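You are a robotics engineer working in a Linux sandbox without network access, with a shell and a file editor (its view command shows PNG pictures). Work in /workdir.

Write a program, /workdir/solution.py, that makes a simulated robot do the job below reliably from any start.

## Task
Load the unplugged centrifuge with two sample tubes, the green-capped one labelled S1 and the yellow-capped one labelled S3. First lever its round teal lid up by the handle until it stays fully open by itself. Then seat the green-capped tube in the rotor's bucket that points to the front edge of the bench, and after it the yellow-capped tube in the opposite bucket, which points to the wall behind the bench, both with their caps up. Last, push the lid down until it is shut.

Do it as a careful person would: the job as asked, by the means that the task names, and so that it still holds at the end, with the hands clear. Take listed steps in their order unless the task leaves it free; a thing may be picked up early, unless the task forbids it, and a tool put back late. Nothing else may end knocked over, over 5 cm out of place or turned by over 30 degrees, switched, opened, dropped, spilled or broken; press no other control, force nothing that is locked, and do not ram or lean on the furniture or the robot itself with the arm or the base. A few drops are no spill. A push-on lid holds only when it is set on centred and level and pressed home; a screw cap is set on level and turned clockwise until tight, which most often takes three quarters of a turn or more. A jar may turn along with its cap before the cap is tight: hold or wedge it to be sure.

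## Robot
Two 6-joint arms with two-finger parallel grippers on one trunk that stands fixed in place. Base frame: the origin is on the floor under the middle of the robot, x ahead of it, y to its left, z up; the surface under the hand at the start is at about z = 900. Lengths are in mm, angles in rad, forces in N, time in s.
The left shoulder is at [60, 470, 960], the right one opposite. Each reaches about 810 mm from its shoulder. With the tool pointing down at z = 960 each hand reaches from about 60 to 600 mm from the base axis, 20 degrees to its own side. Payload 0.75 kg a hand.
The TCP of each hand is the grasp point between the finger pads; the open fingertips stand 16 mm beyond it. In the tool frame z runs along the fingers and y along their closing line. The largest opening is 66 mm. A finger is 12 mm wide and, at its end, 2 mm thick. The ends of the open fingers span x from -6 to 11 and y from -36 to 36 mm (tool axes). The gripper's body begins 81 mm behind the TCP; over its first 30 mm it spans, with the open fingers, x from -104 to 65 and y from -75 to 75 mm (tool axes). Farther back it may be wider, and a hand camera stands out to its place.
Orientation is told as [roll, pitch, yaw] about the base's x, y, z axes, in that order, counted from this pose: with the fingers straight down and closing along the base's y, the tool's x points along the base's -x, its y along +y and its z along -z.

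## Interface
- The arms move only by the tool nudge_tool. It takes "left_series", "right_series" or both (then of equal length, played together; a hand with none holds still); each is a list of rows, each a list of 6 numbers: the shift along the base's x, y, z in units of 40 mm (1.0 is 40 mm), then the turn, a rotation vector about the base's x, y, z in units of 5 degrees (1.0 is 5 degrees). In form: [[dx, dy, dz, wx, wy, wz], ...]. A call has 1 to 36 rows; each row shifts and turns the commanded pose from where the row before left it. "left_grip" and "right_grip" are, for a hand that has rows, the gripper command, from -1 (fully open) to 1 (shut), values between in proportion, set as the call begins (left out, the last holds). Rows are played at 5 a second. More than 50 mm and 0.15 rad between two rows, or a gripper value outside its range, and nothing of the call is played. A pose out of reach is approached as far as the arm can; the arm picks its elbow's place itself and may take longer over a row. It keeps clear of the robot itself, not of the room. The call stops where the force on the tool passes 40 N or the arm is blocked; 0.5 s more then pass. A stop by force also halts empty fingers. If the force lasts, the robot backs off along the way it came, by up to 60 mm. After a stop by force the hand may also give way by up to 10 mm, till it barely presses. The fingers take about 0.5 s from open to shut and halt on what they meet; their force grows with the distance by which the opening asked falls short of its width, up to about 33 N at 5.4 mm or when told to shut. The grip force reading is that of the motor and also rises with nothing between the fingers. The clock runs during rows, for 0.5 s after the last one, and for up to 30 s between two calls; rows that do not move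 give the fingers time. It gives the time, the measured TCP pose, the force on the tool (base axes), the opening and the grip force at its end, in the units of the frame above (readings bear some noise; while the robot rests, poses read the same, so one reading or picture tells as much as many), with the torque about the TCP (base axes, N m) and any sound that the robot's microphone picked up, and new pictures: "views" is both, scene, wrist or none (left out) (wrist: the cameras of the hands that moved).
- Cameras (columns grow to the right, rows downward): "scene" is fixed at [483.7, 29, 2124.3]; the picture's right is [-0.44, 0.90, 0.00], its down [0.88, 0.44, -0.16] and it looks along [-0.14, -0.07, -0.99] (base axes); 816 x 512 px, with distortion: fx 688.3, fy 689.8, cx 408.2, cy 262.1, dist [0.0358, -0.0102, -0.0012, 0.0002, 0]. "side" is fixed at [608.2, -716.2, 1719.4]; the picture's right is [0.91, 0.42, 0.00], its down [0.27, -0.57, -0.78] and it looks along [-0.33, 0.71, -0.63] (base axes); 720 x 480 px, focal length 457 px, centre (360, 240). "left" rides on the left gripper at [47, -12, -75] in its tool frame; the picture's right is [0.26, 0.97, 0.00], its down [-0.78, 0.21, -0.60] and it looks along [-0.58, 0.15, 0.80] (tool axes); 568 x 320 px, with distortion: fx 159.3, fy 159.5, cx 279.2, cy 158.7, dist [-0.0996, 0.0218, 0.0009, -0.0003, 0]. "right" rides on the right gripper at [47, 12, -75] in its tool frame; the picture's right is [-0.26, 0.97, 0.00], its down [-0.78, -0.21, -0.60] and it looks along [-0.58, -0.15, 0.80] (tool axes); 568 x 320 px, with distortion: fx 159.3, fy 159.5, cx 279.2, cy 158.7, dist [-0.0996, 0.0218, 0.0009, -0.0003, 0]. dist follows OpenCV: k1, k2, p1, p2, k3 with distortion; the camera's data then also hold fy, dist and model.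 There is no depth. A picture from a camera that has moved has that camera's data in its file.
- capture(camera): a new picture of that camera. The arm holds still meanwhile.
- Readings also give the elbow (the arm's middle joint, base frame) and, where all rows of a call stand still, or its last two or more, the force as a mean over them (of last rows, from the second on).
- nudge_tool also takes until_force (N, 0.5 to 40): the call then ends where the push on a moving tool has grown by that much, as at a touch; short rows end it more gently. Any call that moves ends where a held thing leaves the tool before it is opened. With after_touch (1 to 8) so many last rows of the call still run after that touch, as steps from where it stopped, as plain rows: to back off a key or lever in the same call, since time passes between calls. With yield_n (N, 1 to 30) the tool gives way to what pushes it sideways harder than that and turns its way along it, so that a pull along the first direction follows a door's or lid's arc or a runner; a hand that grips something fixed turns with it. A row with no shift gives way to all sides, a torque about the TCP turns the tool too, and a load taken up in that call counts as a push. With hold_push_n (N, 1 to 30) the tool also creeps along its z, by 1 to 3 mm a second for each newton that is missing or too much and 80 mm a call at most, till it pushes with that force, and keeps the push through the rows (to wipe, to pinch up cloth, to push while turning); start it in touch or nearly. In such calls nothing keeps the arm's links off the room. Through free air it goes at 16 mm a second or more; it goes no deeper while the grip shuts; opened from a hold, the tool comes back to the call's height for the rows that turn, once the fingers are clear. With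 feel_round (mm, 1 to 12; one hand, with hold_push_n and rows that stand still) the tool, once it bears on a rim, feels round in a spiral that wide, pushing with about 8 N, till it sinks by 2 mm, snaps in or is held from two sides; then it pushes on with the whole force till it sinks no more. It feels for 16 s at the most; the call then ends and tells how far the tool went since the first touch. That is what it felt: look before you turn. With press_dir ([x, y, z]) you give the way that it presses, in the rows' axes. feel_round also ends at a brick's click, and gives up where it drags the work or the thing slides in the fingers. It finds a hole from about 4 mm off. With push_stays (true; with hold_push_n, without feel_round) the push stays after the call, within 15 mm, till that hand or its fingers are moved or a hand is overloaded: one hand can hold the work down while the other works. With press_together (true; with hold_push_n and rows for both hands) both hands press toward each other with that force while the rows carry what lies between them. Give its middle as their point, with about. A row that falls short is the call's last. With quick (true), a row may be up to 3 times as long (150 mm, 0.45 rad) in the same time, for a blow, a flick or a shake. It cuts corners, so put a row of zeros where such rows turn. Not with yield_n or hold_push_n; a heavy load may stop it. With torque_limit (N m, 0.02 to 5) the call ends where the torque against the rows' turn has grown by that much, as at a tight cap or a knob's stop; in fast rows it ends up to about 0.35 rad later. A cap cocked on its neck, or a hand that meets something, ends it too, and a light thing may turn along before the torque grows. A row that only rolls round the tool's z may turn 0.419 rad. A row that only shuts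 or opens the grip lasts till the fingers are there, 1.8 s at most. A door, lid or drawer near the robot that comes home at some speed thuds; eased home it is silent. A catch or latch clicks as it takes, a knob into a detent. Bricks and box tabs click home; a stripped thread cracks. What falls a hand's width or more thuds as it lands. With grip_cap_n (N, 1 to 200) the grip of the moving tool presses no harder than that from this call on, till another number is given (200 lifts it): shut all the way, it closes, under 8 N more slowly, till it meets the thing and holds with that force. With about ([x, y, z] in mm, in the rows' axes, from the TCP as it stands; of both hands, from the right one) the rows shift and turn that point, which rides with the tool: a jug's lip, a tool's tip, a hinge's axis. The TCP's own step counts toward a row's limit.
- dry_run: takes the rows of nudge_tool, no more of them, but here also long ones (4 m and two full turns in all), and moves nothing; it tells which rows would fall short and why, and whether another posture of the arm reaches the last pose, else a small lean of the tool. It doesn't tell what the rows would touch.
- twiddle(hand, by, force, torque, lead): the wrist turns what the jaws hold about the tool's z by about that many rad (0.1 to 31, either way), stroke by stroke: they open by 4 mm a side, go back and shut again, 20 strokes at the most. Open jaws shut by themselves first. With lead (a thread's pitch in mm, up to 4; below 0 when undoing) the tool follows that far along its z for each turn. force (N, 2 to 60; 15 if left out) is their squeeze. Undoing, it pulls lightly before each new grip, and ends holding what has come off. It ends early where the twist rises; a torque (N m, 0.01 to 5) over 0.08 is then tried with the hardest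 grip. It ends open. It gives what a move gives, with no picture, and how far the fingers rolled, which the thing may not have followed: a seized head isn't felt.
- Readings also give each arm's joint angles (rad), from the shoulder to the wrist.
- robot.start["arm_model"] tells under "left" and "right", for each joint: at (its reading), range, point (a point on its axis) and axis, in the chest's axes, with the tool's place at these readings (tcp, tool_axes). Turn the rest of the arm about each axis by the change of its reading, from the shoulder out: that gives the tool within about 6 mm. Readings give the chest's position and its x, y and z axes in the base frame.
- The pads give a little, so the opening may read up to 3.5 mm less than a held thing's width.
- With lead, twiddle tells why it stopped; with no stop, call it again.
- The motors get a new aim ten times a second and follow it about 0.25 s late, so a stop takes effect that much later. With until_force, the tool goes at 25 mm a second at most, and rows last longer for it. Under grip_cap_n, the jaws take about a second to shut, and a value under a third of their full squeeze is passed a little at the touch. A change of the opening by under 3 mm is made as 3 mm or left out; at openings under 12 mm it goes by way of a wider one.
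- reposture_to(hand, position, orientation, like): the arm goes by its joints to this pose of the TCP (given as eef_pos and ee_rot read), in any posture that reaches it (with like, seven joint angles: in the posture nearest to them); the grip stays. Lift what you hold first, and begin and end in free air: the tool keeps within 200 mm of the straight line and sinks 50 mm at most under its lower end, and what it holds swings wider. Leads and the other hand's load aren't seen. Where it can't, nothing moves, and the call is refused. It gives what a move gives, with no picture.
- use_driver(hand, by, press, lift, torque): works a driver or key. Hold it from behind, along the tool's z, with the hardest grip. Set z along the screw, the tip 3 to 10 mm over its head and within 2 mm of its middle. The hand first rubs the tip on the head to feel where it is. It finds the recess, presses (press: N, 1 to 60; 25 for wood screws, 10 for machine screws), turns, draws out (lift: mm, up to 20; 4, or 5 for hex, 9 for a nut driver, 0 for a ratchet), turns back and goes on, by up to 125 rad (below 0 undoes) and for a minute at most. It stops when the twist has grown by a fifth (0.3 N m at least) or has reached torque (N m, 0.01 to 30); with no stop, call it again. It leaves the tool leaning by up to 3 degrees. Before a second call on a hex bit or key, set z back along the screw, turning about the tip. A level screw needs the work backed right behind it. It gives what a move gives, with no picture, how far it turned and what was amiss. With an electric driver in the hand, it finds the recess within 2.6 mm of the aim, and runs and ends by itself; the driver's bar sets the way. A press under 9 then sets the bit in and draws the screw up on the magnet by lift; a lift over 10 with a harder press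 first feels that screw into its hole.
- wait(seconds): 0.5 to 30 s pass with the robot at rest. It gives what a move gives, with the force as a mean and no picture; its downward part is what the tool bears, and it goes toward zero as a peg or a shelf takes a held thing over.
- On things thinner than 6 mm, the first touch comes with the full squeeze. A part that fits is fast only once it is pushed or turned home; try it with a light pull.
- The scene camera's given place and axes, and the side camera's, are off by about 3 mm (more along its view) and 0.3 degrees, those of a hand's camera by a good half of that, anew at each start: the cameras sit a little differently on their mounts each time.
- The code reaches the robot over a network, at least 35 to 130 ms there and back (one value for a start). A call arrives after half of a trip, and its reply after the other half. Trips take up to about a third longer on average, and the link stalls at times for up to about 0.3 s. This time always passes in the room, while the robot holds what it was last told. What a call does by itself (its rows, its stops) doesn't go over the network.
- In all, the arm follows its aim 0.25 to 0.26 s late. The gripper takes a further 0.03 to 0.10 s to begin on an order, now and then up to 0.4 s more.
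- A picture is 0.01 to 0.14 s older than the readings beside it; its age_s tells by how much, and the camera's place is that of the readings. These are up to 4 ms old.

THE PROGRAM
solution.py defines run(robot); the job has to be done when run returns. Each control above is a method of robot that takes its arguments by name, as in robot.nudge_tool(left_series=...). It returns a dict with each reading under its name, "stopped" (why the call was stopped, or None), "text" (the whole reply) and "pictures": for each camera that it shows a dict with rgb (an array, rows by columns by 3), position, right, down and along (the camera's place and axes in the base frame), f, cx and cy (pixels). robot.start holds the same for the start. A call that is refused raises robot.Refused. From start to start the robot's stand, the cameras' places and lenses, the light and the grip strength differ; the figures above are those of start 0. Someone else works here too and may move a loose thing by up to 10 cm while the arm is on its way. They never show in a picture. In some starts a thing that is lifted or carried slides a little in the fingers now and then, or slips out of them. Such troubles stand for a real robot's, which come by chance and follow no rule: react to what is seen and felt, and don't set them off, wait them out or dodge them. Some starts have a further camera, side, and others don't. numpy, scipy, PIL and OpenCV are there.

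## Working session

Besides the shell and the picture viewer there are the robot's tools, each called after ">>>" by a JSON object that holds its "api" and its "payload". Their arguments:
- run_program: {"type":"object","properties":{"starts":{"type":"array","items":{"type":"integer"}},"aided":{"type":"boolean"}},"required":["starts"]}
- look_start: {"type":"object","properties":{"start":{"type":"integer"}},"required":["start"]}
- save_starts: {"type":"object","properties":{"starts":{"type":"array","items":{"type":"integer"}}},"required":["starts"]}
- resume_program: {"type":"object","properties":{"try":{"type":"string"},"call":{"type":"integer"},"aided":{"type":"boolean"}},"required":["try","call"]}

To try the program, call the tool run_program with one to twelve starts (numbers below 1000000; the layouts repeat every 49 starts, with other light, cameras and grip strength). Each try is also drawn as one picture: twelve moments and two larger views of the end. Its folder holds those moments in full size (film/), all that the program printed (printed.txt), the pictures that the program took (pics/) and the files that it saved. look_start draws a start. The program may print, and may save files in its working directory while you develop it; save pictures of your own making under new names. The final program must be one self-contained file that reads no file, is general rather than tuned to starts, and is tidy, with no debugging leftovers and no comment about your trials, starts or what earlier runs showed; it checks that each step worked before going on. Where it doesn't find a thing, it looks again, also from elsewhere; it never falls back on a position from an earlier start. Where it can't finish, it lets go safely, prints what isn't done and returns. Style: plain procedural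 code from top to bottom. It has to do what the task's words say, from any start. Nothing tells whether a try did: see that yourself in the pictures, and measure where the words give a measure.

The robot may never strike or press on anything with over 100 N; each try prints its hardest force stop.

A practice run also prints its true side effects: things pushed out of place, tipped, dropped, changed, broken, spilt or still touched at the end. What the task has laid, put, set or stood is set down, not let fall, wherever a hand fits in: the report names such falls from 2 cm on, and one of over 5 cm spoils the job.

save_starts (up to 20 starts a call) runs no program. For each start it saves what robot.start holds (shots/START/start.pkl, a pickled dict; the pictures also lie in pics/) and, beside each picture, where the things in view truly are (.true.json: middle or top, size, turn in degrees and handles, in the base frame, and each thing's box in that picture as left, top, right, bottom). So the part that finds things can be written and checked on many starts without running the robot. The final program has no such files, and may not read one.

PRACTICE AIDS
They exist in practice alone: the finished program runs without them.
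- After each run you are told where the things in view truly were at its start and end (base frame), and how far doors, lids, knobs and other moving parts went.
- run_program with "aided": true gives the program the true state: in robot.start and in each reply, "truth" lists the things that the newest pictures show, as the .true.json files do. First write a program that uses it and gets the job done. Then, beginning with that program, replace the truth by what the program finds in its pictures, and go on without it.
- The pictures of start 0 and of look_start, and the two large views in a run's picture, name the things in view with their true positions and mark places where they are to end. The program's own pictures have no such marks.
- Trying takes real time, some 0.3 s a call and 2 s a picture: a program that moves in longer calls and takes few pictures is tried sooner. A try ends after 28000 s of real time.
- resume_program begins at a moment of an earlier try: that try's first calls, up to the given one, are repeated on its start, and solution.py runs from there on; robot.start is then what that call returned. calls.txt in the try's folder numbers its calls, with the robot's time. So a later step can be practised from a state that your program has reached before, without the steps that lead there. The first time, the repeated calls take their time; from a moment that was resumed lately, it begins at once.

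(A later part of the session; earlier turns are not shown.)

```bash
cd /workdir && ls && wc -l src/*.py && cat src/a_geometry.py src/b_vision.py
```

```text
a.png
b.png
build.py
cam.py
col.py
dev
dv.py
fm.py
fz.py
held.pkl
held2.pkl
held3.pkl
jl.py
kin.py
m.png
mont.py
pics
pr.sh
runs
shots
solution.py
src
src_v1
start0
summ.py
track.pkl
x1.py
x10.py
x11.py
x12.py
x13.py
x14.py
x15.py
x16.py
x17.py
x18.py
x19.py
x2.py
x20.py
x21.py
x22.py
x23.py
x24.py
x25.py
x26.py
x3.py
x4.py
x5.py
x6.py
x7.py
x8.py
x9.py
   71 src/a_geometry.py
  239 src/b_vision.py
  123 src/d_shapes.py
  131 src/e_find.py
  233 src/f_arm.py
   39 src/f_search.py
  115 src/g_lid.py
  238 src/h_tubes.py
   29 src/i_run.py
 1218 total
import cv2
import numpy as np
from scipy.spatial.transform import Rotation

X, Y, Z = np.eye(3)


# ---------------------------------------------------------------- geometry

def unit(v):
    v = np.asarray(v, float)
    return v / np.maximum(np.linalg.norm(v, axis=-1, keepdims=True), 1e-9)


def length(v):
    return float(np.linalg.norm(v))


def turn(vector):
    return cv2.Rodrigues(np.array(vector, float))[0]


def turn_vector(matrix):
    return Rotation.from_matrix(matrix).as_rotvec()


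def turn_between(a, b):
    """The rotation vector of the shortest turn from direction a to direction b."""
    axis = np.cross(a, b)
    return unit(axis) * np.arctan2(length(axis), a @ b)


def pose(place, axes=np.eye(3)):
    result = np.eye(4)
    result[:3, :3], result[:3, 3] = axes, place
    return result


def pose_along(place, z, y):
    """The pose with that z axis and its y axis as near to y as can be."""
    z = unit(z)
    y = unit(y - z * (y @ z))
    return pose(place, np.column_stack([np.cross(y, z), y, z]))


def apply(frame, points):
    return np.asarray(points, float) @ frame[:3, :3].T + frame[:3, 3]


def inverse(frame):
    return pose(-frame[:3, :3].T @ frame[:3, 3], frame[:3, :3].T)


def motion(shift, rotation, pivot):
    """The rigid motion that turns about pivot and then shifts."""
    axes = turn(rotation)
    return pose(pivot - axes @ pivot + shift, axes)


def heading(angle):
    return np.array([np.cos(angle), np.sin(angle), 0.0])


def bearing(v):
    return float(np.arctan2(v[1], v[0]))


def wrapped(angle, period=2 * np.pi):
    return (angle + period / 2) % period - period / 2


# ---------------------------------------------------------------- cameras

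def make_view(picture):
    """A picture with its lens, its pose and an empty mask of hidden pixels."""
    axes = np.column_stack([picture["right"], picture["down"], picture["along"]])
    rgb = np.asarray(picture["rgb"], np.float32)
    return {"rgb": rgb,
            "pose": pose(picture["position"], Rotation.from_matrix(axes).as_matrix()),
            "focal": np.array([picture["f"], picture.get("fy", picture["f"])]),
            "centre": np.array([picture["cx"], picture["cy"]]),
            "dist": np.array(picture.get("dist", np.zeros(5)), float),
            "hidden": np.zeros(rgb.shape[:2], np.uint8)}


def scene_view(robot):
    return make_view(robot.capture(camera="scene")["pictures"]["scene"])


def moved_view(view, change):
    return dict(view, pose=change @ view["pose"])


def seen_from(frame, view):
    """The view in the coordinates of a thing that has that pose."""
    return moved_view(view, inverse(frame))


def eye(view):
    return view["pose"][:3, 3]


def project(view, points):
    """Pixels of the points, and which of them lie in front of the lens."""
    local = apply(inverse(view["pose"]), np.atleast_2d(points))
    off_axis = np.hypot(local[:, 0], local[:, 1])
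    depth = np.maximum(local[:, 2], np.maximum(off_axis / 2.6, 1e-3))
    x, y = local[:, 0] / depth, local[:, 1] / depth
    k1, k2, p1, p2, k3 = view["dist"]
    r2 = x * x + y * y
    gain = 1 + r2 * (k1 + r2 * (k2 + r2 * k3))
    bent = np.column_stack([x * gain + 2 * p1 * x * y + p2 * (r2 + 2 * x * x),
                            y * gain + p1 * (r2 + 2 * y * y) + 2 * p2 * x * y])
    return bent * view["focal"] + view["centre"], local[:, 2] >= depth


def rays(view, pixels):
    bent = (np.asarray(pixels, float).reshape(-1, 1, 2) - view["centre"]) / view["focal"]
    flat = cv2.undistortPointsIter(bent, np.eye(3), view["dist"], None, None, (3, 40, 1e-8)).reshape(-1, 2)
    return unit(np.column_stack([flat, np.ones(len(flat))])) @ view["pose"][:3, :3].T


def at_height(view, pixels, height):
    ways = rays(view, pixels)
    return eye(view) + ways * ((height - eye(view)[2]) / np.minimum(ways[:, 2], -1e-3))[:, None]


def sample(image, pixels, mode=cv2.INTER_LINEAR):
    """The image at a two-dimensional array of pixels."""
    return cv2.remap(image, pixels.astype(np.float32), None, mode, borderMode=cv2.BORDER_REPLICATE)


def in_sight(view, pixels):
    """Which of a two-dimensional array of pixels are in the picture and not hidden."""
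    rows, columns = view["hidden"].shape
    inside = (pixels.min(axis=-1) > 2) & (pixels[..., 0] < columns - 3) & (pixels[..., 1] < rows - 3)
    return inside & (sample(view["hidden"], pixels, cv2.INTER_NEAREST) == 0)


def hiding(view, solids, margin=3):
    """The view with the pixels hidden that convex solids (arrays of corners) cover."""
    hidden = view["hidden"].copy()
    for corners in solids:
        chords = np.linspace(corners[:, None], corners[None, :], 4).reshape(-1, 3)
        pixels, ahead = project(view, chords)
        if ahead.sum() > 2:
            hull = cv2.convexHull(np.round(pixels[ahead]).astype(np.int32))
            cv2.fillConvexPoly(hidden, hull, 1)
            cv2.polylines(hidden, [hull], True, 1, 2 * margin + 1)
    return dict(view, hidden=hidden)


# ---------------------------------------------------------------- fitting outlines to pictures
# An outline is an array with a row for each edge point: its place, its tangent, the way to the edge's outer
# side, the colour step from inner to outer side (ANY where it is not known) and its weight (0 where unseen).

EDGE_NOISE = 0.7
ANY = np.zeros(3)
LIGHTER = unit([1, 1, 1])
REDDER = unit([1, -0.35, -0.65])
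LESS = {"green": unit([0.8, -1, 0.2]), "yellow": unit([-0.45, -0.55, 1])}


def edge_points(places, tangent, outward, step, weight=1.0):
    edges = np.empty((len(places), 13))
    edges[:, :3], edges[:, 3:6], edges[:, 6:9], edges[:, 9:12], edges[:, 12] = places, tangent, outward, step, weight
    return edges


def circle_edges(centre, radius, count, step, weight=1.0):
    """A circle about an axis along z."""
    angles = (np.arange(count) + 0.5) * 2 * np.pi / count
    outward = np.column_stack([np.cos(angles), np.sin(angles), np.zeros(count)])
    return edge_points(centre + radius * outward, np.cross(Z, outward), outward, step, weight)


def rod_edges(start, end, radius, viewer, count, step, weight=1.0):
    """The two sides of a cylinder as they are seen from viewer."""
    start, end = np.asarray(start, float), np.asarray(end, float)
    axis = unit(end - start)
    toward = viewer - start - axis * ((viewer - start) @ axis)
    near = min(radius / max(length(toward), 1e-6), 1.0)
    sides = [near * unit(toward) + sign * np.sqrt(1 - near ** 2) * np.cross(axis, unit(toward)) for sign in (1, -1)]
    return np.vstack([edge_points(np.linspace(start, end, count) + radius * side, axis, side, step,
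                                  weight * (near < 0.9)) for side in sides])


def lathe_edges(profile, viewer, count, step):
    """The outline, seen from viewer, of a convex solid turned about z. Its profile lists (radius, height) upward."""
    corners = np.vstack([[0, profile[0][1]], profile, [0, profile[-1][1]]])
    normals = unit(np.diff(corners, axis=0))[:, ::-1] * [1, -1]
    rings = []
    for (radius, height), below, above in zip(profile, normals, normals[1:]):
        ring = circle_edges(height * Z, radius, count, step)
        faces = [ring[:, 6:9] * normal[0] + Z * normal[1] for normal in (below, above)]
        seen = [np.sum((viewer - ring[:, :3]) * face, axis=1) > 0 for face in faces]
        ring[:, 6:9], ring[:, 12] = faces[0] + faces[1], seen[0] != seen[1]
        rings.append(ring)
    return np.vstack(rings)


def traced(view, edges):
    """Pixels, outward normals and weights of an outline in a view."""
    pixels, ahead = project(view, edges[:, :3])
    along = unit(project(view, edges[:, :3] + 0.05 * edges[:, 3:6])[0] - pixels)
    normals = np.column_stack([along[:, 1], -along[:, 0]])
    outward = project(view, edges[:, :3] + 0.05 * edges[:, 6:9])[0] - pixels
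    normals[np.sum(normals * outward, axis=1) < 0] *= -1
    return pixels, normals, edges[:, 12] * ahead


def contrast(image, pixels, normals, steps, reach):
    """The relative colour step across each edge point (first axis) at several pixels (second axis)."""
    outer = sample(image, pixels + reach * normals[:, None])
    inner = sample(image, pixels - reach * normals[:, None])
    change = (outer - inner) / (0.5 * (outer + inner) + 40)
    expected = np.einsum("nmc,nc->nm", change, steps)
    return np.where(steps.any(axis=1)[:, None], expected, np.linalg.norm(change, axis=-1))


def linearised(outlines, values, spread):
    """For each view: itself, the traced outline, its colour steps and its pixels' change per spread."""
    base = outlines(values)
    varied = [outlines(values + 0.01 * spread * axis) for axis in np.eye(len(values))]
    result = []
    for index, (view, edges) in enumerate(base):
        pixels, normals, weights = traced(view, edges)
        slopes = np.stack([project(v[index][0], v[index][1][:, :3])[0] - pixels for v in varied], axis=-1) / 0.01
        keep = weights > 0
        if keep.any():
            result.append((view, pixels[keep], normals[keep], weights[keep], edges[keep, 9:12], slopes[keep]))
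    return result


def search_outlines(outlines, spread, values, first_blur, rng):
    """A coarse random search round the values for those at which the outlines lie on edges."""
    size, middle = len(spread), values / spread
    trials = middle + rng.normal(size=(2500, size)) * rng.uniform(0.3, 1.3, (2500, 1))
    for blur in np.geomspace(first_blur, 0.8, 5):
        score = -0.5 * np.sum(trials ** 2, axis=1)
        for view, pixels, normals, weights, steps, slopes in linearised(outlines, middle * spread, spread):
            tried = pixels[:, None] + np.swapaxes(slopes @ (trials - middle).T, 1, 2)
            found = contrast(cv2.GaussianBlur(view["rgb"], (0, 0), blur), tried, normals, steps, blur + 0.3)
            score += 0.5 * weights @ np.where(in_sight(view, tried), found / (np.abs(found) + 0.12), 0.2)
        best = trials[np.argsort(-score)[:30]]
        middle = best[0]
        jitter = rng.multivariate_normal(np.zeros(size), np.atleast_2d(np.cov(best.T)) + 1e-4 * np.eye(size), 1200)
        trials = np.vstack([best, best[rng.integers(30, size=1200)] + jitter * rng.uniform(0.1, 0.7, (1200, 1))])
    return middle * spread


def nearest_edges(view, pixels, normals, steps, reach):
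    """For each point, the offset along its normal to the best edge, and how clear that edge is (0 to 1)."""
    offsets = np.arange(-reach - 0.5, reach + 0.75, 0.5)
    tried = pixels[:, None] + offsets[:, None] * normals[:, None]
    colours = sample(view["rgb"], tried + 0.8 * normals[:, None], cv2.INTER_CUBIC)
    behind = sample(view["rgb"], tried - 0.8 * normals[:, None], cv2.INTER_CUBIC)
    change = (colours - behind) / (colours.mean(axis=1, keepdims=True) + 40)
    found = np.where(steps.any(axis=1)[:, None], np.einsum("nmc,nc->nm", change, steps),
                     np.linalg.norm(change, axis=-1))
    before, here, after = found[:, :-2], found[:, 1:-1], found[:, 2:]
    peaks = (here >= before) & (here > after) & (here > 0.03) & in_sight(view, tried)[:, 1:-1]
    clearness = peaks * here ** 2 / (here ** 2 + 0.08 ** 2)
    liking = clearness * np.abs(here) ** 0.3 * np.exp(-0.5 * (offsets[1:-1] / reach) ** 2)
    pick = np.arange(len(pixels)), np.argmax(liking, axis=1)
    bend = np.minimum(before[pick] - 2 * here[pick] + after[pick], -1e-6)
    fraction = np.clip(0.5 * (before[pick] - after[pick]) / bend, -0.5, 0.5)
    return offsets[1:-1][pick[1]] + 0.5 * fraction, clearness[pick]


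def refine_outlines(outlines, spread, values):
    """Robust least squares on the edges near the outlines, with the spread as a prior about zero."""
    size = len(spread)
    for reach, scale in ((3, 1.5), (2.5, 1.0), (2, 0.7), (1.5, 0.5), (1.5, 0.5)):
        slopes, offsets, weights, expected = [np.zeros((0, size))], [[]], [[]], 0.0
        for view, pixels, normals, weight, steps, slope in linearised(outlines, values, spread):
            offset, clearness = nearest_edges(view, pixels, normals, steps, reach)
            weight = weight * in_sight(view, pixels[None])[0]
            expected += weight.sum()
            slopes.append(np.einsum("nc,ncd->nd", normals, slope))
            offsets.append(offset)
            weights.append(weight * clearness)
        slopes, offsets, weights = np.vstack(slopes), np.concatenate(offsets), np.concatenate(weights)
        step = np.zeros(size)
        for _ in range(4):
            trust = weights / (1 + ((offsets - slopes @ step) / (2 * scale)) ** 2) ** 2
            information = (slopes.T * trust) @ slopes / EDGE_NOISE ** 2 + np.eye(size)
            step = np.linalg.solve(information, (slopes.T * trust) @ offsets / EDGE_NOISE ** 2 - values / spread)
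        values = values + step * spread
    return {"values": values, "covariance": np.linalg.inv(information) * np.outer(spread, spread),
            "support": trust.sum(), "share": trust.sum() / max(expected, 1.0),
            "score": trust.sum() - 0.25 * expected - np.sum((values / spread) ** 2)}


def fit_outlines(outlines, spread, searches=2):
    """The values for which outlines(values), a list of (view, outline), best matches the pictures."""
    spread = np.asarray(spread, float)
    rng = np.random.default_rng(1)
    best = refine_outlines(outlines, spread, np.zeros(len(spread)))
    for search in range(searches):
        guess = search_outlines(outlines, spread, best["values"] * (search % 3 == 2), 2.0 + 1.5 * (search % 2), rng)
        best = max(best, refine_outlines(outlines, spread, guess), key=lambda fit: fit["score"])
    return best


def match(view, edges):
    """How much of an outline has a clear edge close by."""
    pixels, normals, weights = traced(view, edges)
    offsets, clearness = nearest_edges(view, pixels, normals, edges[:, 9:12], 2.5)
    return weights @ (clearness / (1 + (offsets / 2) ** 2))
```

```bash
cd /workdir && cat src/d_shapes.py src/e_find.py
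```

```text
# ---------------------------------------------------------------- the shapes of the things, each in its own frame

BENCH = 900.0
FULL_OPENING, FINGER_TIP = 66.0, 17.0

# A finger, in the tool's frame and with y counted from its pad: its corners in the hand camera's picture.
FINGER_CORNERS = np.array([[19.8, 20.2, -34], [9.2, 0.2, 17], [-1.5, 0.5, 17], [-23.1, 5.1, -54]])
FINGER_HULL = np.array([[x, y, z] for xs, ys, z in (((-3, 9), (0, 2), 17), ((-17, 20), (5, 20), -34),
                                                    ((-23, 26), (5, 27), -54), ((-22, 22), (5, 45), -81))
                        for x in xs for y in ys])

# The stand: origin on the bench under its middle, y along its long side.
STAND_SIZE = np.array([78.0, 170.0, 30.0])
STAND_HOLES = [np.array([x, y, STAND_SIZE[2]]) for x in (-19, 19) for y in (-60, -20, 20, 60)]
HOLE_RADIUS, STAND_BEVEL = 9.0, 0.4

# A tube: origin in the middle of its cap, z from the foot to the cap.
CAP_RADIUS, CAP_HALF_HEIGHT = 9.5, 5.0
TUBE_RADIUS, TUBE_FOOT, TUBE_BEVEL = 8.0, -61.5, 0.8

# The centrifuge: origin on the bench under the rotor's axis, y toward the hinge. The lid's parts as when it is shut.
LID_RADIUS, LID_HEIGHT = 118.0, 163.2
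LID_PROFILE = [(LID_RADIUS, 157.0), (LID_RADIUS, LID_HEIGHT), (100.0, 168.0), (40.0, 174.0)]
WINDOW_RADIUS, WINDOW_HEIGHT = 15.0, 175.0
HINGE = np.array([0.0, 134.0, 157.0])
HANDLE = np.array([0.0, -88.3, 201.0])
HANDLE_RADIUS, HANDLE_HALF_LENGTH = 4.7, 44.5
RIM_HEIGHT, RIM_RADIUS, GASKET_RADII = 152.8, 99.7, (105.2, 111.9)
BUCKET_ORBIT, BUCKET_RADII, BUCKET_TOP, BUCKET_FLOOR = 55.0, (9.0, 12.0), 111.5, 80.0


def box(low, high):
    return np.array([[x, y, z] for x in (low[0], high[0]) for y in (low[1], high[1]) for z in (low[2], high[2])], float)


def drum(radius, low, high):
    return np.array([radius * heading(a) + z * Z for a in np.arange(12) * np.pi / 6 for z in (low, high)])


def placed(frame, solids):
    return [apply(frame, corners) for corners in solids]


def finger_solids(opening):
    return [(FINGER_HULL + opening / 2 * Y) * [1, side, 1] for side in (1, -1)]


def tube_solids():
    return [drum(CAP_RADIUS, -CAP_HALF_HEIGHT, CAP_HALF_HEIGHT), drum(TUBE_RADIUS, TUBE_FOOT, 0)]


def lid_solids():
    return [drum(LID_RADIUS + 3, HINGE[2], LID_HEIGHT)]


def lid_turn(angle):
    return motion(0, -angle * X, HINGE)


def finger_outline(view):
    edges = []
    for start, end, outward, count in zip(FINGER_CORNERS, FINGER_CORNERS[1:], (X + Y, Z - Y, -X - Y), (12, 6, 14)):
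        places = np.linspace(start, end, count + 2)[1:-1] + FULL_OPENING / 2 * Y
        for mirror in (np.ones(3), X - Y + Z):
            edges.append(edge_points(places * mirror, unit(end - start) * mirror, outward * mirror, LIGHTER))
    return view, np.vstack(edges)


def stand_outline(view):
    edges = [circle_edges(hole, HOLE_RADIUS, 12, LIGHTER) for hole in STAND_HOLES]
    for outward in (X, Y, -X, -Y):
        along = np.cross(Z, outward)
        side = STAND_SIZE * (outward / 2 + np.outer(np.linspace(-0.45, 0.45, 12), along))
        if (eye(view) - side[0]) @ outward > 0:
            edges.append(edge_points(side, along, outward - Z, -REDDER, 0.3))
        else:
            edges.append(edge_points(side + STAND_SIZE * Z - STAND_BEVEL * (outward + Z), along, outward + Z, -REDDER))
    return view, np.vstack(edges)


def tube_outline(view):
    viewer = eye(view)
    cap = lathe_edges([(CAP_RADIUS, -CAP_HALF_HEIGHT), (CAP_RADIUS - 0.3, CAP_HALF_HEIGHT)], viewer, 24, LESS_GREEN)
    top_seen = unit(viewer)[2] > 0.2
    cap[:, 12] *= (cap[:, 2] < 0) | (not top_seen)
    foot = lathe_edges([(TUBE_RADIUS - TUBE_BEVEL, TUBE_FOOT), (TUBE_RADIUS, 0)], viewer, 24, ANY)[:24]
    return view, np.vstack([cap, foot, circle_edges(CAP_HALF_HEIGHT * Z, CAP_RADIUS - TUBE_BEVEL, 24, ANY, top_seen),
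                            rod_edges(-4 * Z, 4 * Z, CAP_RADIUS, viewer, 5, LESS_GREEN),
                            rod_edges(-8 * Z, (TUBE_FOOT + 4) * Z, TUBE_RADIUS, viewer, 16, ANY)])


def handle_outline(view):
    viewer, ends = eye(view), [HANDLE + side * HANDLE_HALF_LENGTH * X for side in (-1, 1)]
    edges = np.vstack([rod_edges(end - 8 * Z, end - 26 * Z, HANDLE_RADIUS, viewer, 6, LIGHTER) for end in ends]
                      + [rod_edges(ends[0] + 8 * X, ends[1] - 8 * X, HANDLE_RADIUS, viewer, 14, ANY)])
    edges[:, 12] *= viewer[2] > LID_HEIGHT
    return view, edges


def lid_outline(view):
    window = circle_edges(WINDOW_HEIGHT * Z, WINDOW_RADIUS, 16, REDDER, eye(view)[2] > WINDOW_HEIGHT)
    return view, np.vstack([handle_outline(view)[1], lathe_edges(LID_PROFILE, eye(view), 90, REDDER), window])


def seen_over_rim(viewer, points):
    crossing = points + (viewer - points) * ((RIM_HEIGHT - points[:, 2:]) / (viewer[2] - points[:, 2:]))
    return (np.hypot(crossing[:, 0], crossing[:, 1]) < RIM_RADIUS - 2) | (points[:, 2] > RIM_HEIGHT)


def chamber_outline(view):
    """The gasket and the four buckets, in the rotor's frame."""
    viewer, edges = eye(view), []
    for quarter in range(4):
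        top = BUCKET_ORBIT * heading(quarter * np.pi / 2) + BUCKET_TOP * Z
        far_rim = circle_edges(top, BUCKET_RADII[1], 24, LIGHTER)
        far_rim[:, 12] = np.sum((viewer - far_rim[:, :3]) * far_rim[:, 6:9], axis=1) < 0.15 * length(viewer - top)
        edges += [far_rim, circle_edges(top, BUCKET_RADII[0], 20, LIGHTER),
                  rod_edges(top - 2 * Z, top - 25 * Z, BUCKET_RADII[1], viewer, 6, LIGHTER)]
    buckets = np.vstack(edges)
    buckets[:, 12] *= seen_over_rim(viewer, buckets[:, :3])
    return view, np.vstack([buckets, circle_edges(RIM_HEIGHT * Z, GASKET_RADII[0], 72, -LIGHTER),
                            circle_edges(RIM_HEIGHT * Z, GASKET_RADII[1], 72, LIGHTER)])

# ---------------------------------------------------------------- finding things in a picture

HUES = {"teal": (165, 205), "orange": (18, 56), "green": (100, 165), "yellow": (43, 75)}


def coloured(view, colour):
    """The mask of the pixels of that colour, once the picture's colour cast is taken out."""
    rgb = cv2.GaussianBlur(view["rgb"], (0, 0), 0.8)
    plain = np.vstack([rgb[(rgb.max(axis=2) < 245) & (rgb.min(axis=2) > 0.6 * rgb.max(axis=2) + 5)], np.ones(3)])
    cast = np.median(plain / plain.mean(axis=1, keepdims=True), axis=0).astype(np.float32)
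    hue, saturation, value = cv2.split(cv2.cvtColor(rgb / cast, cv2.COLOR_RGB2HSV))
    low, high = HUES[colour]
    return (hue > low) & (hue < high) & (saturation > 0.28) & (value > 25) & (view["hidden"] == 0)


def patches(view, colour, height):
    """The patches of a colour, largest first, each as points at that height."""
    mask = cv2.morphologyEx(coloured(view, colour).astype(np.uint8), cv2.MORPH_OPEN, np.ones((3, 3)))
    mask = cv2.morphologyEx(mask, cv2.MORPH_CLOSE, np.ones((7, 7)))
    contours = sorted(cv2.findContours(mask, cv2.RETR_EXTERNAL, cv2.CHAIN_APPROX_NONE)[0], key=cv2.contourArea)
    return [at_height(view, contour, height)[:, :2].astype(np.float32) for contour in contours[:-5:-1]]


def on_bench(place, angle):
    return pose([place[0], place[1], BENCH], turn(angle * Z))


def fit_on_bench(view, outline, guess, spread):
    """The pose of a thing that stands on the bench near guess, and the share of its outline that is seen."""
    def moved(values):
        return guess @ pose([values[0], values[1], 0], turn(values[2] * Z))

    fit = fit_outlines(lambda values: [outline(seen_from(moved(values), view))], spread)
    return moved(fit["values"]), fit["share"]


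def find_centrifuge(view):
    """The pose of the centrifuge with its lid shut, or None."""
    for points in patches(view, "teal", BENCH + LID_HEIGHT):
        middle, radius = cv2.minEnclosingCircle(points)
        if 0.8 < radius / LID_RADIUS < 1.4:
            found, _ = fit_on_bench(view, lid_outline, on_bench(middle, 0), [12, 12, 1e-3])
            turned = [found @ pose(0, turn(angle * Z)) for angle in np.radians(np.arange(-180, 180, 4))]
            found = max(turned, key=lambda guess: match(*handle_outline(seen_from(guess, view))))
            found, share = fit_on_bench(view, lid_outline, found, [3, 3, 0.08])
            if share > 0.3:
                return found
    return None


def refind_centrifuge(view, machine, shift=6):
    """Updates the centrifuge's pose, its lid's angle and its rotor's pose. Tells whether they were seen."""
    beside_lid = hiding(view, placed(machine["body"] @ lid_turn(machine["lid"]), lid_solids()))

    def state(values):
        slid = [values[0], values[1], 0, 0, 0]
        return {"body": displaced(machine["body"], np.r_[slid, values[2]]), "lid": machine["lid"] + values[3],
                "rotor": displaced(machine["rotor"], np.r_[slid, values[4]])}

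    def outlines(values):
        now = state(values)
        return [lid_outline(seen_from(now["body"] @ lid_turn(now["lid"]), view)),
                chamber_outline(seen_from(now["rotor"], beside_lid))]

    fit = fit_outlines(outlines, [shift, shift, 0.05, 0.08, 0.2], 3 + shift // 6)
    if fit["share"] > 0.42:
        machine.update(state(fit["values"]))
    return fit["share"] > 0.42


def find_stand(view):
    for points in patches(view, "orange", BENCH + STAND_SIZE[2]):
        middle, (width, depth), degrees = cv2.minAreaRect(points)
        if 0.7 < max(width, depth) / STAND_SIZE[1] < 1.4:
            angle = wrapped(np.radians(degrees + 90 * (width > depth)), np.pi)
            found, share = fit_on_bench(view, stand_outline, on_bench(middle, angle), [6, 6, 0.06])
            if share > 0.4:
                return found
    return None


def cap_spots(view, colour, distance):
    """The pixels that look most like the middle of a cap of that colour so far away, best first."""
    size = CAP_RADIUS * view["focal"][0] / distance
    greenness = -(view["rgb"] @ LESS_GREEN) / (view["rgb"].mean(axis=2) + 30)
    strength = (greenness * coloured(view, colour)).astype(np.float32)
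    spots = cv2.GaussianBlur(strength, (0, 0), 0.5 * size) - 1.2 * cv2.GaussianBlur(strength, (0, 0), 1.2 * size)
    rows, columns = np.nonzero((spots == cv2.dilate(spots, np.ones((9, 9)))) & (spots > 0.015))
    return np.column_stack([columns, rows])[np.argsort(-spots[rows, columns])]


def lying(place, angle):
    """The pose of a lying tube whose cap is at that place and points that way."""
    return pose_along(place, heading(angle), heading(angle - np.pi / 2))


def over_stand(stand, point):
    return bool(np.all(np.abs(apply(inverse(stand), point)[:2]) < STAND_SIZE[:2] / 2))


def fit_lying_tube(view, guess, shift, searches):
    def moved(values):
        return motion([values[0], values[1], 0], values[2] * Z, guess[:3, 3]) @ guess

    fit = fit_outlines(lambda values: [tube_outline(seen_from(moved(values), view))], [shift, shift, 0.08], searches)
    return moved(fit["values"]), fit["share"]


def find_lying_tube(view, colour, stand, within=350):
    """The pose of the tube of that colour on the stand or on the bench round it, or None."""
    guesses = []
    for pixel in cap_spots(view, colour, length(eye(view) - stand[:3, 3]))[:8]:
        for support in (0, STAND_SIZE[2]):
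            cap = at_height(view, pixel, BENCH + support + TUBE_RADIUS)[0]
            tubes = [lying(cap, angle) for angle in np.radians(np.arange(0, 360, 4))]
            tubes = [tube for tube in tubes if over_stand(stand, apply(tube, TUBE_FOOT / 2 * Z)) == (support > 0)]
            if length(cap - stand[:3, 3]) < within:
                guesses += [(match(*tube_outline(seen_from(tube, view))), tube) for tube in tubes]
    fits = [fit_lying_tube(view, guess, 2, 0) for _, guess in sorted(guesses, key=lambda entry: -entry[0])[:8]]
    return max(fits + [(None, 0.35)], key=lambda entry: entry[1])[0]


def fit_held_tube(view, guess, shift, tilt):
    """The pose of a tube in the air near guess, and the share of its outline that is seen."""
    def moved(values):
        return guess @ pose(values[:3], turn([values[3], values[4], 0]))

    fit = fit_outlines(lambda values: [tube_outline(seen_from(moved(values), view))],
                       np.r_[np.ones(3) * shift, np.ones(2) * tilt], 3)
    return moved(fit["values"]), fit["share"]
```

```bash
cd /workdir && cat src/f_arm.py src/f_search.py src/g_lid.py
```

```text
# ---------------------------------------------------------------- moving the arms
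# An arm's "read" pose is what its motors tell. Its "pose" also has what the cameras have shown:
# the "offsets" of its joints and the "error" that these leave over.

JOINTS = [0, 1, 3, 4, 5, 6]
JOINT_PLAY = np.array([3, 28, 10, 4, 5, 4]) / 1000      # how far a joint's aim reverses before the joint does
JOINT_SAG = np.array([-1, -14, -13, 2, 6, 0]) / 1000    # aim minus reading in the middle of that play
JOINT_COST = np.array([100, 5000, 5, 5, 5, 15])
HAND_LENGTH = 200.0
PAD = np.array([3.0, 0.0, 10.0])     # the middle of the finger pads in the tool's frame
WRIST_REACH = 595.0
JOINT_DOUBT = np.radians([1.3, 0.7, 1.1, 3.5, 2.0, 4.5])    # how far a joint may be from its reading
POSE_DOUBT = np.repeat([2.0, 0.01], 3)
METRES = np.repeat([1000.0, 1.0], 3)


def make_arm(robot, hand):
    start = robot.start
    model = start["arm_model"][hand]
    chest = pose(start["chest position"], turn(turn_vector(np.transpose(start["chest axes"]))))
    arm = {"robot": robot, "hand": hand, "sag": JOINT_SAG.copy(), "side": np.zeros(6),
           "offsets": np.zeros(6), "error": np.zeros(6), "doubt": 1.0, "clicks": 0,
           "home": np.array(model["at"])[JOINTS], "range": np.array(model["range"])[JOINTS],
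           "points": apply(chest, model["point"])[JOINTS], "axes": unit(model["axis"])[JOINTS] @ chest[:3, :3].T,
           "tool": chest @ pose(model["tcp"], turn(turn_vector(np.transpose(model["tool_axes"]))))}
    take_reading(arm, start)
    arm["command"], arm["shoulder"] = arm["read"], arm["points"][1]
    view = seen_from(arm["read"], make_view(start["pictures"][hand]))
    fit = fit_outlines(lambda shift: [finger_outline(moved_view(view, pose(shift)))], [1.5] * 3)
    arm["given mount"], arm["mount"] = view["pose"], pose(fit["values"] * (fit["share"] > 0.4)) @ view["pose"]
    return arm


def displaced(frame, values):
    """The pose shifted by the first three values and turned about its own origin by the next three."""
    return motion(values[:3], values[3:6], frame[:3, 3]) @ frame


def difference(start, goal):
    """The six values that displace one pose to another."""
    return np.r_[goal[:3, 3] - start[:3, 3], turn_vector(goal[:3, :3] @ start[:3, :3].T)]


def take_reading(arm, reply):
    hand = arm["hand"]
    axes = Rotation.from_euler("xyz", reply[hand + "_ee_rot"]).as_matrix() @ np.diag([-1.0, 1.0, -1.0])
    arm["joints"], arm["opening"] = np.array(reply[hand + "_joint angles"])[JOINTS], reply[hand + "_finger_gap"]
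    take_pose(arm, pose(reply[hand + "_eef_pos"], axes))


def take_pose(arm, read):
    arm["read"], arm["joints"] = read, posture_read_as(arm, read, arm["joints"])
    arm["pose"] = displaced(read_pose(arm, arm["joints"] + arm["offsets"])[0], arm["error"])


def read_pose(arm, joints):
    """The tool's read pose in a posture, and its Jacobian (metres and rad)."""
    frame, axes, points = np.eye(4), [], []
    for axis, point, angle in zip(arm["axes"], arm["points"], joints - arm["home"]):
        axes.append(frame[:3, :3] @ axis)
        points.append(apply(frame, point))
        frame = frame @ motion(0, axis * angle, point)
    tool = frame @ arm["tool"]
    return tool, np.hstack([np.cross(axes, tool[:3, 3] - points) / 1000, axes]).T


def posture_read_as(arm, read, joints):
    for _ in range(80):
        tool, jacobian = read_pose(arm, joints)
        step = np.linalg.solve(jacobian.T @ jacobian + 1e-5 * np.eye(6), jacobian.T @ (difference(tool, read) / METRES))
        if np.abs(step).max() < 1e-6:
            break
        joints = np.clip(joints + step * min(1.0, 0.25 / np.abs(step).max()), *arm["range"].T)
    return joints


def posture_for(arm, goal, near=None):
    """The joint readings for a pose, next to the given ones or else with the elbow up and the wrist untwisted."""
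    if near is None:
        near = [bearing(apply(goal, -HAND_LENGTH * Z) - arm["shoulder"]) * arm["axes"][0, 2], 0.2, 1.5, 0, 0.8, 0]
    return posture_read_as(arm, displaced(goal, -arm["error"]), near + arm["offsets"]) - arm["offsets"]


def stretch(arm, goal):
    """How far the wrist is from the shoulder with the tool in that pose."""
    return length(apply(goal, -HAND_LENGTH * Z) - arm["shoulder"])


def steps_between(start, goal, pace):
    change = difference(start, goal)
    return max(length(change[:3]) / pace, length(change[3:]) / min(pace / 200, 0.12))


def play(arm, aims, **options):
    """Commands the poses one after the other. Gives the reason if the robot stopped on the way."""
    rows = []
    for aim in aims:
        count = int(steps_between(arm["command"], aim, 45)) + 1
        rows += [(difference(arm["command"], aim) / np.repeat([40, np.radians(5)], 3) / count).tolist()] * count
        arm["command"] = aim
    rows.append([0.0] * 6)
    for first in range(0, len(rows), 36):
        reply = arm["robot"].nudge_tool(**{arm["hand"] + "_series": rows[first:first + 36]}, **options)
        take_reading(arm, reply)
        arm["clicks"] += "click" in reply["text"]
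        if reply["stopped"]:
            arm["command"] = arm["read"]
            return reply["stopped"]
    return None


def drive(arm, postures):
    """Moves through the postures, with each joint aimed beyond its sag and play."""
    aims, previous = [], arm["joints"]
    for joints in postures:
        arm["side"] = np.clip(arm["side"] + (joints - previous) / 0.002, -1, 1)
        aims.append(read_pose(arm, joints + arm["sag"] + arm["side"] * JOINT_PLAY / 2)[0])
        previous = joints
    return play(arm, aims)


def swing(arm, goal, pace=30):
    """Goes to a pose with all joints turning evenly. Tries once more, slowly, if it is stopped."""
    arm["sag"], arm["doubt"] = JOINT_SAG.copy(), max(arm["doubt"], 0.4)
    for slowness in (1, 3):
        start, end = arm["joints"], posture_for(arm, goal)
        way = [read_pose(arm, joints)[0] for joints in np.linspace(start, end, 9)]
        count = max(8 * max(steps_between(a, b, pace) for a, b in zip(way, way[1:])), np.abs(end - start).max() / 0.15)
        if not drive(arm, np.linspace(start, end, int(count * slowness) + 2)[1:]):
            return
    if length(difference(arm["pose"], goal)[:3]) > 30:
        raise RuntimeError(f"the {arm['hand']} arm was stopped on its way")


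def follow(arm, goals):
    """Goes through poses that lie close together."""
    postures = [arm["joints"]]
    for goal in goals:
        postures.append(posture_for(arm, goal, postures[-1]))
    return drive(arm, postures[1:])


def slide(arm, goal, pace=20):
    """Goes to a pose in a straight line."""
    start = arm["pose"]
    parts = np.linspace(0, 1, int(steps_between(start, goal, pace)) + 2)[1:]
    return follow(arm, [displaced(start, part * difference(start, goal)) for part in parts])


def creep(arm, goal, point, rows=2):
    """Brings a point of the tool to where a nearby goal has it, without the shoulder joint, which sticks most."""
    arm["sag"] = posture_read_as(arm, arm["command"], arm["joints"]) - arm["joints"] - arm["side"] * JOINT_PLAY / 2
    jacobian = read_pose(arm, arm["joints"] + arm["offsets"])[1]
    shifts = 1000 * jacobian[:3] + np.cross(jacobian[3:].T, arm["pose"][:3, :3] @ point).T
    wanted = np.r_[apply(goal, point) - apply(arm["pose"], point), 30 * difference(arm["pose"], goal)[3:], np.zeros(6)]
    step = np.linalg.lstsq(np.vstack([shifts, 30 * jacobian[3:], np.diag(JOINT_COST)]), wanted, rcond=None)[0]
    return drive(arm, np.linspace(arm["joints"], arm["joints"] + step, rows + 1)[1:])


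def home_in(arm, goal, within, point=PAD):
    for _ in range(3):
        if length(apply(goal, point) - apply(arm["pose"], point)) < within or creep(arm, goal, point):
            break


def settle(arm, goal, pace, within, point=PAD):
    """Slides to a pose in free air and corrects what the soft joints leave over."""
    if not slide(arm, goal, pace):
        home_in(arm, goal, within, point)


def grip(arm, opening, force=200):
    """Sets the fingers and gives the opening at which they came to rest."""
    order = {arm["hand"] + "_grip": 1 - 2 * opening / FULL_OPENING, "grip_cap_n": force}
    play(arm, [arm["command"]] * 5, **order)
    return arm["opening"]


def backed(frame, distance):
    return frame @ pose(-distance * Z)


def raised(frame, height):
    return pose(height * Z) @ frame


def leaning(place, angle, tilt, roll=0.0):
    """The tool's pose with its fingers tilted from straight down toward a heading."""
    z = heading(angle) * np.sin(tilt) - Z * np.cos(tilt)
    return pose_along(place, z, heading(angle + np.pi / 2)) @ pose(0, turn(roll * Z))


def look(arm):
    """A picture from the hand's camera, in the tool's frame and with the fingers hidden."""
    view = make_view(arm["robot"].capture(camera=arm["hand"])["pictures"][arm["hand"]])
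    take_pose(arm, view["pose"] @ inverse(arm["given mount"]))
    return hiding(dict(view, pose=arm["mount"]), finger_solids(arm["opening"]), 2)


def error_sources(arm):
    """How the hand is displaced by each joint's doubt, and by the doubt that is left beyond these."""
    jacobian = read_pose(arm, arm["joints"] + arm["offsets"])[1]
    return np.hstack([METRES[:, None] * jacobian * JOINT_DOUBT, 2 * np.diag(POSE_DOUBT)])


def hand_spread(arm):
    """The matrix that makes six values of unit spread a likely displacement of the hand."""
    sources = arm["doubt"] * error_sources(arm)
    return np.linalg.cholesky(sources @ sources.T + np.diag(POSE_DOUBT ** 2))


def believe(arm, tool):
    """Takes that for the tool's true pose."""
    blame = np.linalg.pinv(error_sources(arm)) @ difference(arm["pose"], tool)
    arm["offsets"] = arm["offsets"] + JOINT_DOUBT * blame[:6]
    arm["error"] = difference(read_pose(arm, arm["joints"] + arm["offsets"])[0], tool)
    arm["pose"], arm["doubt"] = tool, 0.15


def locate_hand(arm, view, outline, thing, needed=0.3):
    """Corrects the hand's pose by a thing of known pose in its picture. Tells whether the thing was seen."""
    spread = hand_spread(arm)

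    def tool(values):
        return displaced(arm["pose"], spread @ values)

    fit = fit_outlines(lambda values: [outline(seen_from(thing, moved_view(view, tool(values))))],
                       np.ones(6), int(1 + 11 * arm["doubt"]))
    seen = fit["share"] > needed and fit["support"] > 22
    if seen:
        believe(arm, tool(fit["values"]))
    return seen

# ---------------------------------------------------------------- looking for things

def bench_views(arm, roam):
    """Pictures of the bench, one after the other: from the fixed cameras, then from the hand."""
    robot = arm["robot"]
    yield scene_view(robot)
    if "side" in robot.start["pictures"]:
        yield make_view(robot.capture(camera="side")["pictures"]["side"])
    for angle in np.radians([20, 45] if roam else []):
        way = -np.sign(arm["shoulder"][1]) * angle
        swing(arm, leaning(arm["shoulder"] + 350 * heading(way) + 240 * Z, way, np.radians(35)))
        grip(arm, FULL_OPENING)
        yield moved_view(look(arm), arm["pose"])
    yield scene_view(robot)


def survey_centrifuge(arm, machine):
    """Finds the centrifuge, shut or as open as it is supposed to be, and notes its state in machine."""
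    for view in bench_views(arm, not machine):
        if machine and machine["lid"] > 0.1 and any(refind_centrifuge(view, machine, shift) for shift in (6, 50)):
            return True
        body = find_centrifuge(view)
        if body is not None:
            machine.update(body=body, rotor=body, lid=0.0)
            return True
    return False


def survey_tube(arm, colour):
    """The poses of the lying tube of that colour and of the stand, or None for both."""
    stand = None
    for view in bench_views(arm, True):
        found = find_stand(view)
        stand = stand if found is None else found
        tube = None if stand is None else find_lying_tube(view, colour, stand)
        if tube is not None:
            return tube, stand
    return None, None

# ---------------------------------------------------------------- the lid

LID_FULLY_OPEN = np.radians(100)
HANDLE_HOLD = HANDLE - 15 * X
PUSH_SPOT = np.array([-10.0, -50.0, 173.0])


def handle_grasp(arm, centrifuge, angle):
    """The tool's pose on the handle of the lid opened by angle. It turns less than the lid, round the bar."""
    along = unit(HANDLE - apply(inverse(centrifuge), arm["shoulder"]))[0]
    slope = np.radians(38 - np.interp(np.degrees(angle), [0, 5, 25, 45, 100], [0, 0, 20, 34, 45]))
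    z = along * X - np.sqrt(1 - along ** 2) * (np.cos(slope) * Y + np.sin(slope) * Z)
    return centrifuge @ pose_along(apply(lid_turn(angle), HANDLE_HOLD), z, np.cross(X, z))


def lid_push(arm, centrifuge, angle):
    """The tool's pose with its fingertips on the outside of the lid opened by angle."""
    spot = apply(centrifuge @ lid_turn(angle), PUSH_SPOT)
    part = np.clip(angle / LID_FULLY_OPEN, 0, 1)
    toward = (1 - 0.55 * part) * unit(apply(centrifuge, PUSH_SPOT) - arm["shoulder"]) - 0.55 * part * centrifuge[:3, 1]
    return backed(leaning(spot, bearing(toward), np.radians(50 + 40 * part)), 17)


def lid_angle(centrifuge, point, on_lid):
    """The lid's angle when the spot on_lid of it is at that point."""
    now, shut = apply(inverse(centrifuge), point) - HINGE, on_lid - HINGE
    return np.arctan2(now[2], -now[1]) - np.arctan2(shut[2], -shut[1])


def grasp_handle(arm, machine):
    grasp, lid = handle_grasp(arm, machine["body"], machine["lid"]), machine["body"] @ lid_turn(machine["lid"])
    grip(arm, FULL_OPENING)
    for height in (25, 60):
        swing(arm, raised(backed(grasp, 100), height))
        if locate_hand(arm, look(arm), lid_outline, lid):
            break
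    else:
        return False
    settle(arm, raised(backed(grasp, 45), 10), 20, 4)
    if not locate_hand(arm, look(arm), lid_outline, lid):
        return False
    grip(arm, 32)
    settle(arm, grasp, 10, 2.5)
    return grip(arm, 0, 25) > HANDLE_RADIUS


def lever_lid(arm, machine):
    """Leads the handle along its arc until the lid is fully open or the handle is lost."""
    body, aim, arm["sag"] = machine["body"], machine["lid"], JOINT_SAG.copy()
    for _ in range(12):
        lack = LID_FULLY_OPEN - machine["lid"]
        if lack < np.radians(0.7) or arm["opening"] < HANDLE_RADIUS or aim > LID_FULLY_OPEN + np.radians(5):
            break
        step = min(lack - 0.08, 0.6) if lack > 0.14 else min(lack, 0.05)
        angles = np.linspace(aim, aim + step, int(step / 0.02) + 2)[1:]
        stopped = follow(arm, [handle_grasp(arm, body, angle) for angle in angles])
        machine["lid"] = lid_angle(body, arm["pose"][:3, 3], HANDLE)
        aim = machine["lid"] if stopped else angles[-1]
        if machine["lid"] > np.radians(85):
            refind_centrifuge(scene_view(arm["robot"]), machine)
        DBG(arm, None, 'aim %.1f lid %.1f' % (np.degrees(aim), np.degrees(machine["lid"])))


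def pass_over_lid(arm, goal):
    for tool in (arm["pose"], goal):
        way = bearing(apply(tool, -HAND_LENGTH * Z) - arm["shoulder"])
        swing(arm, leaning(arm["shoulder"] + 380 * heading(way) + 440 * Z, way, np.radians(65)))
    swing(arm, goal)


def open_lid(arm, machine):
    for _ in range(4):
        if grasp_handle(arm, machine):
            lever_lid(arm, machine)
        slide(arm, arm["pose"])
        grip(arm, 32)
        slide(arm, backed(arm["pose"], 70), 12)
        if machine["lid"] < np.radians(80):
            slide(arm, raised(backed(arm["pose"], 100), 40))
        if not survey_centrifuge(arm, machine):
            return False
        if machine["lid"] > LID_FULLY_OPEN - np.radians(2):
            return True
    return False


def push_lid(arm, machine):
    """Pushes the lid down with the fingertips. Tells whether its catch clicked or it came to rest on the rim."""
    body, aim, clicks = machine["body"], machine["lid"] + 0.1, arm["clicks"]
    settle(arm, lid_push(arm, body, aim), 15, 4)
    arm["sag"] = JOINT_SAG.copy()
    for _ in range(14):
        step, before = np.clip(aim - 0.17, 0.05, 0.7), machine["lid"]
        angles = np.linspace(aim, aim - step, int(step / 0.025) + 3)[1:]
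        stopped = follow(arm, [lid_push(arm, body, angle) for angle in angles])
        machine["lid"] = lid_angle(body, apply(arm["pose"], FINGER_TIP * Z), PUSH_SPOT)
        aim = machine["lid"] if stopped else angles[-1]
        DBG(arm, None, 'aim %.1f lid %.1f' % (np.degrees(aim), np.degrees(machine["lid"])))
        if before - machine["lid"] < step / 3 and machine["lid"] - aim > (0.05 if arm["clicks"] > clicks else 0.16):
            return machine["lid"] < (0.1 if arm["clicks"] > clicks else 0.04)
    return False


def shut_lid(arm, machine):
    grip(arm, 0)
    pass_over_lid(arm, backed(lid_push(arm, machine["body"], machine["lid"]), 90))
    for _ in range(3):
        locate_hand(arm, look(arm), lid_outline, machine["body"] @ lid_turn(machine["lid"]))
        shut = push_lid(arm, machine)
        slide(arm, raised(backed(arm["pose"], 70), 50))
        if shut:
            return True
        survey_centrifuge(arm, machine)
    return False
```

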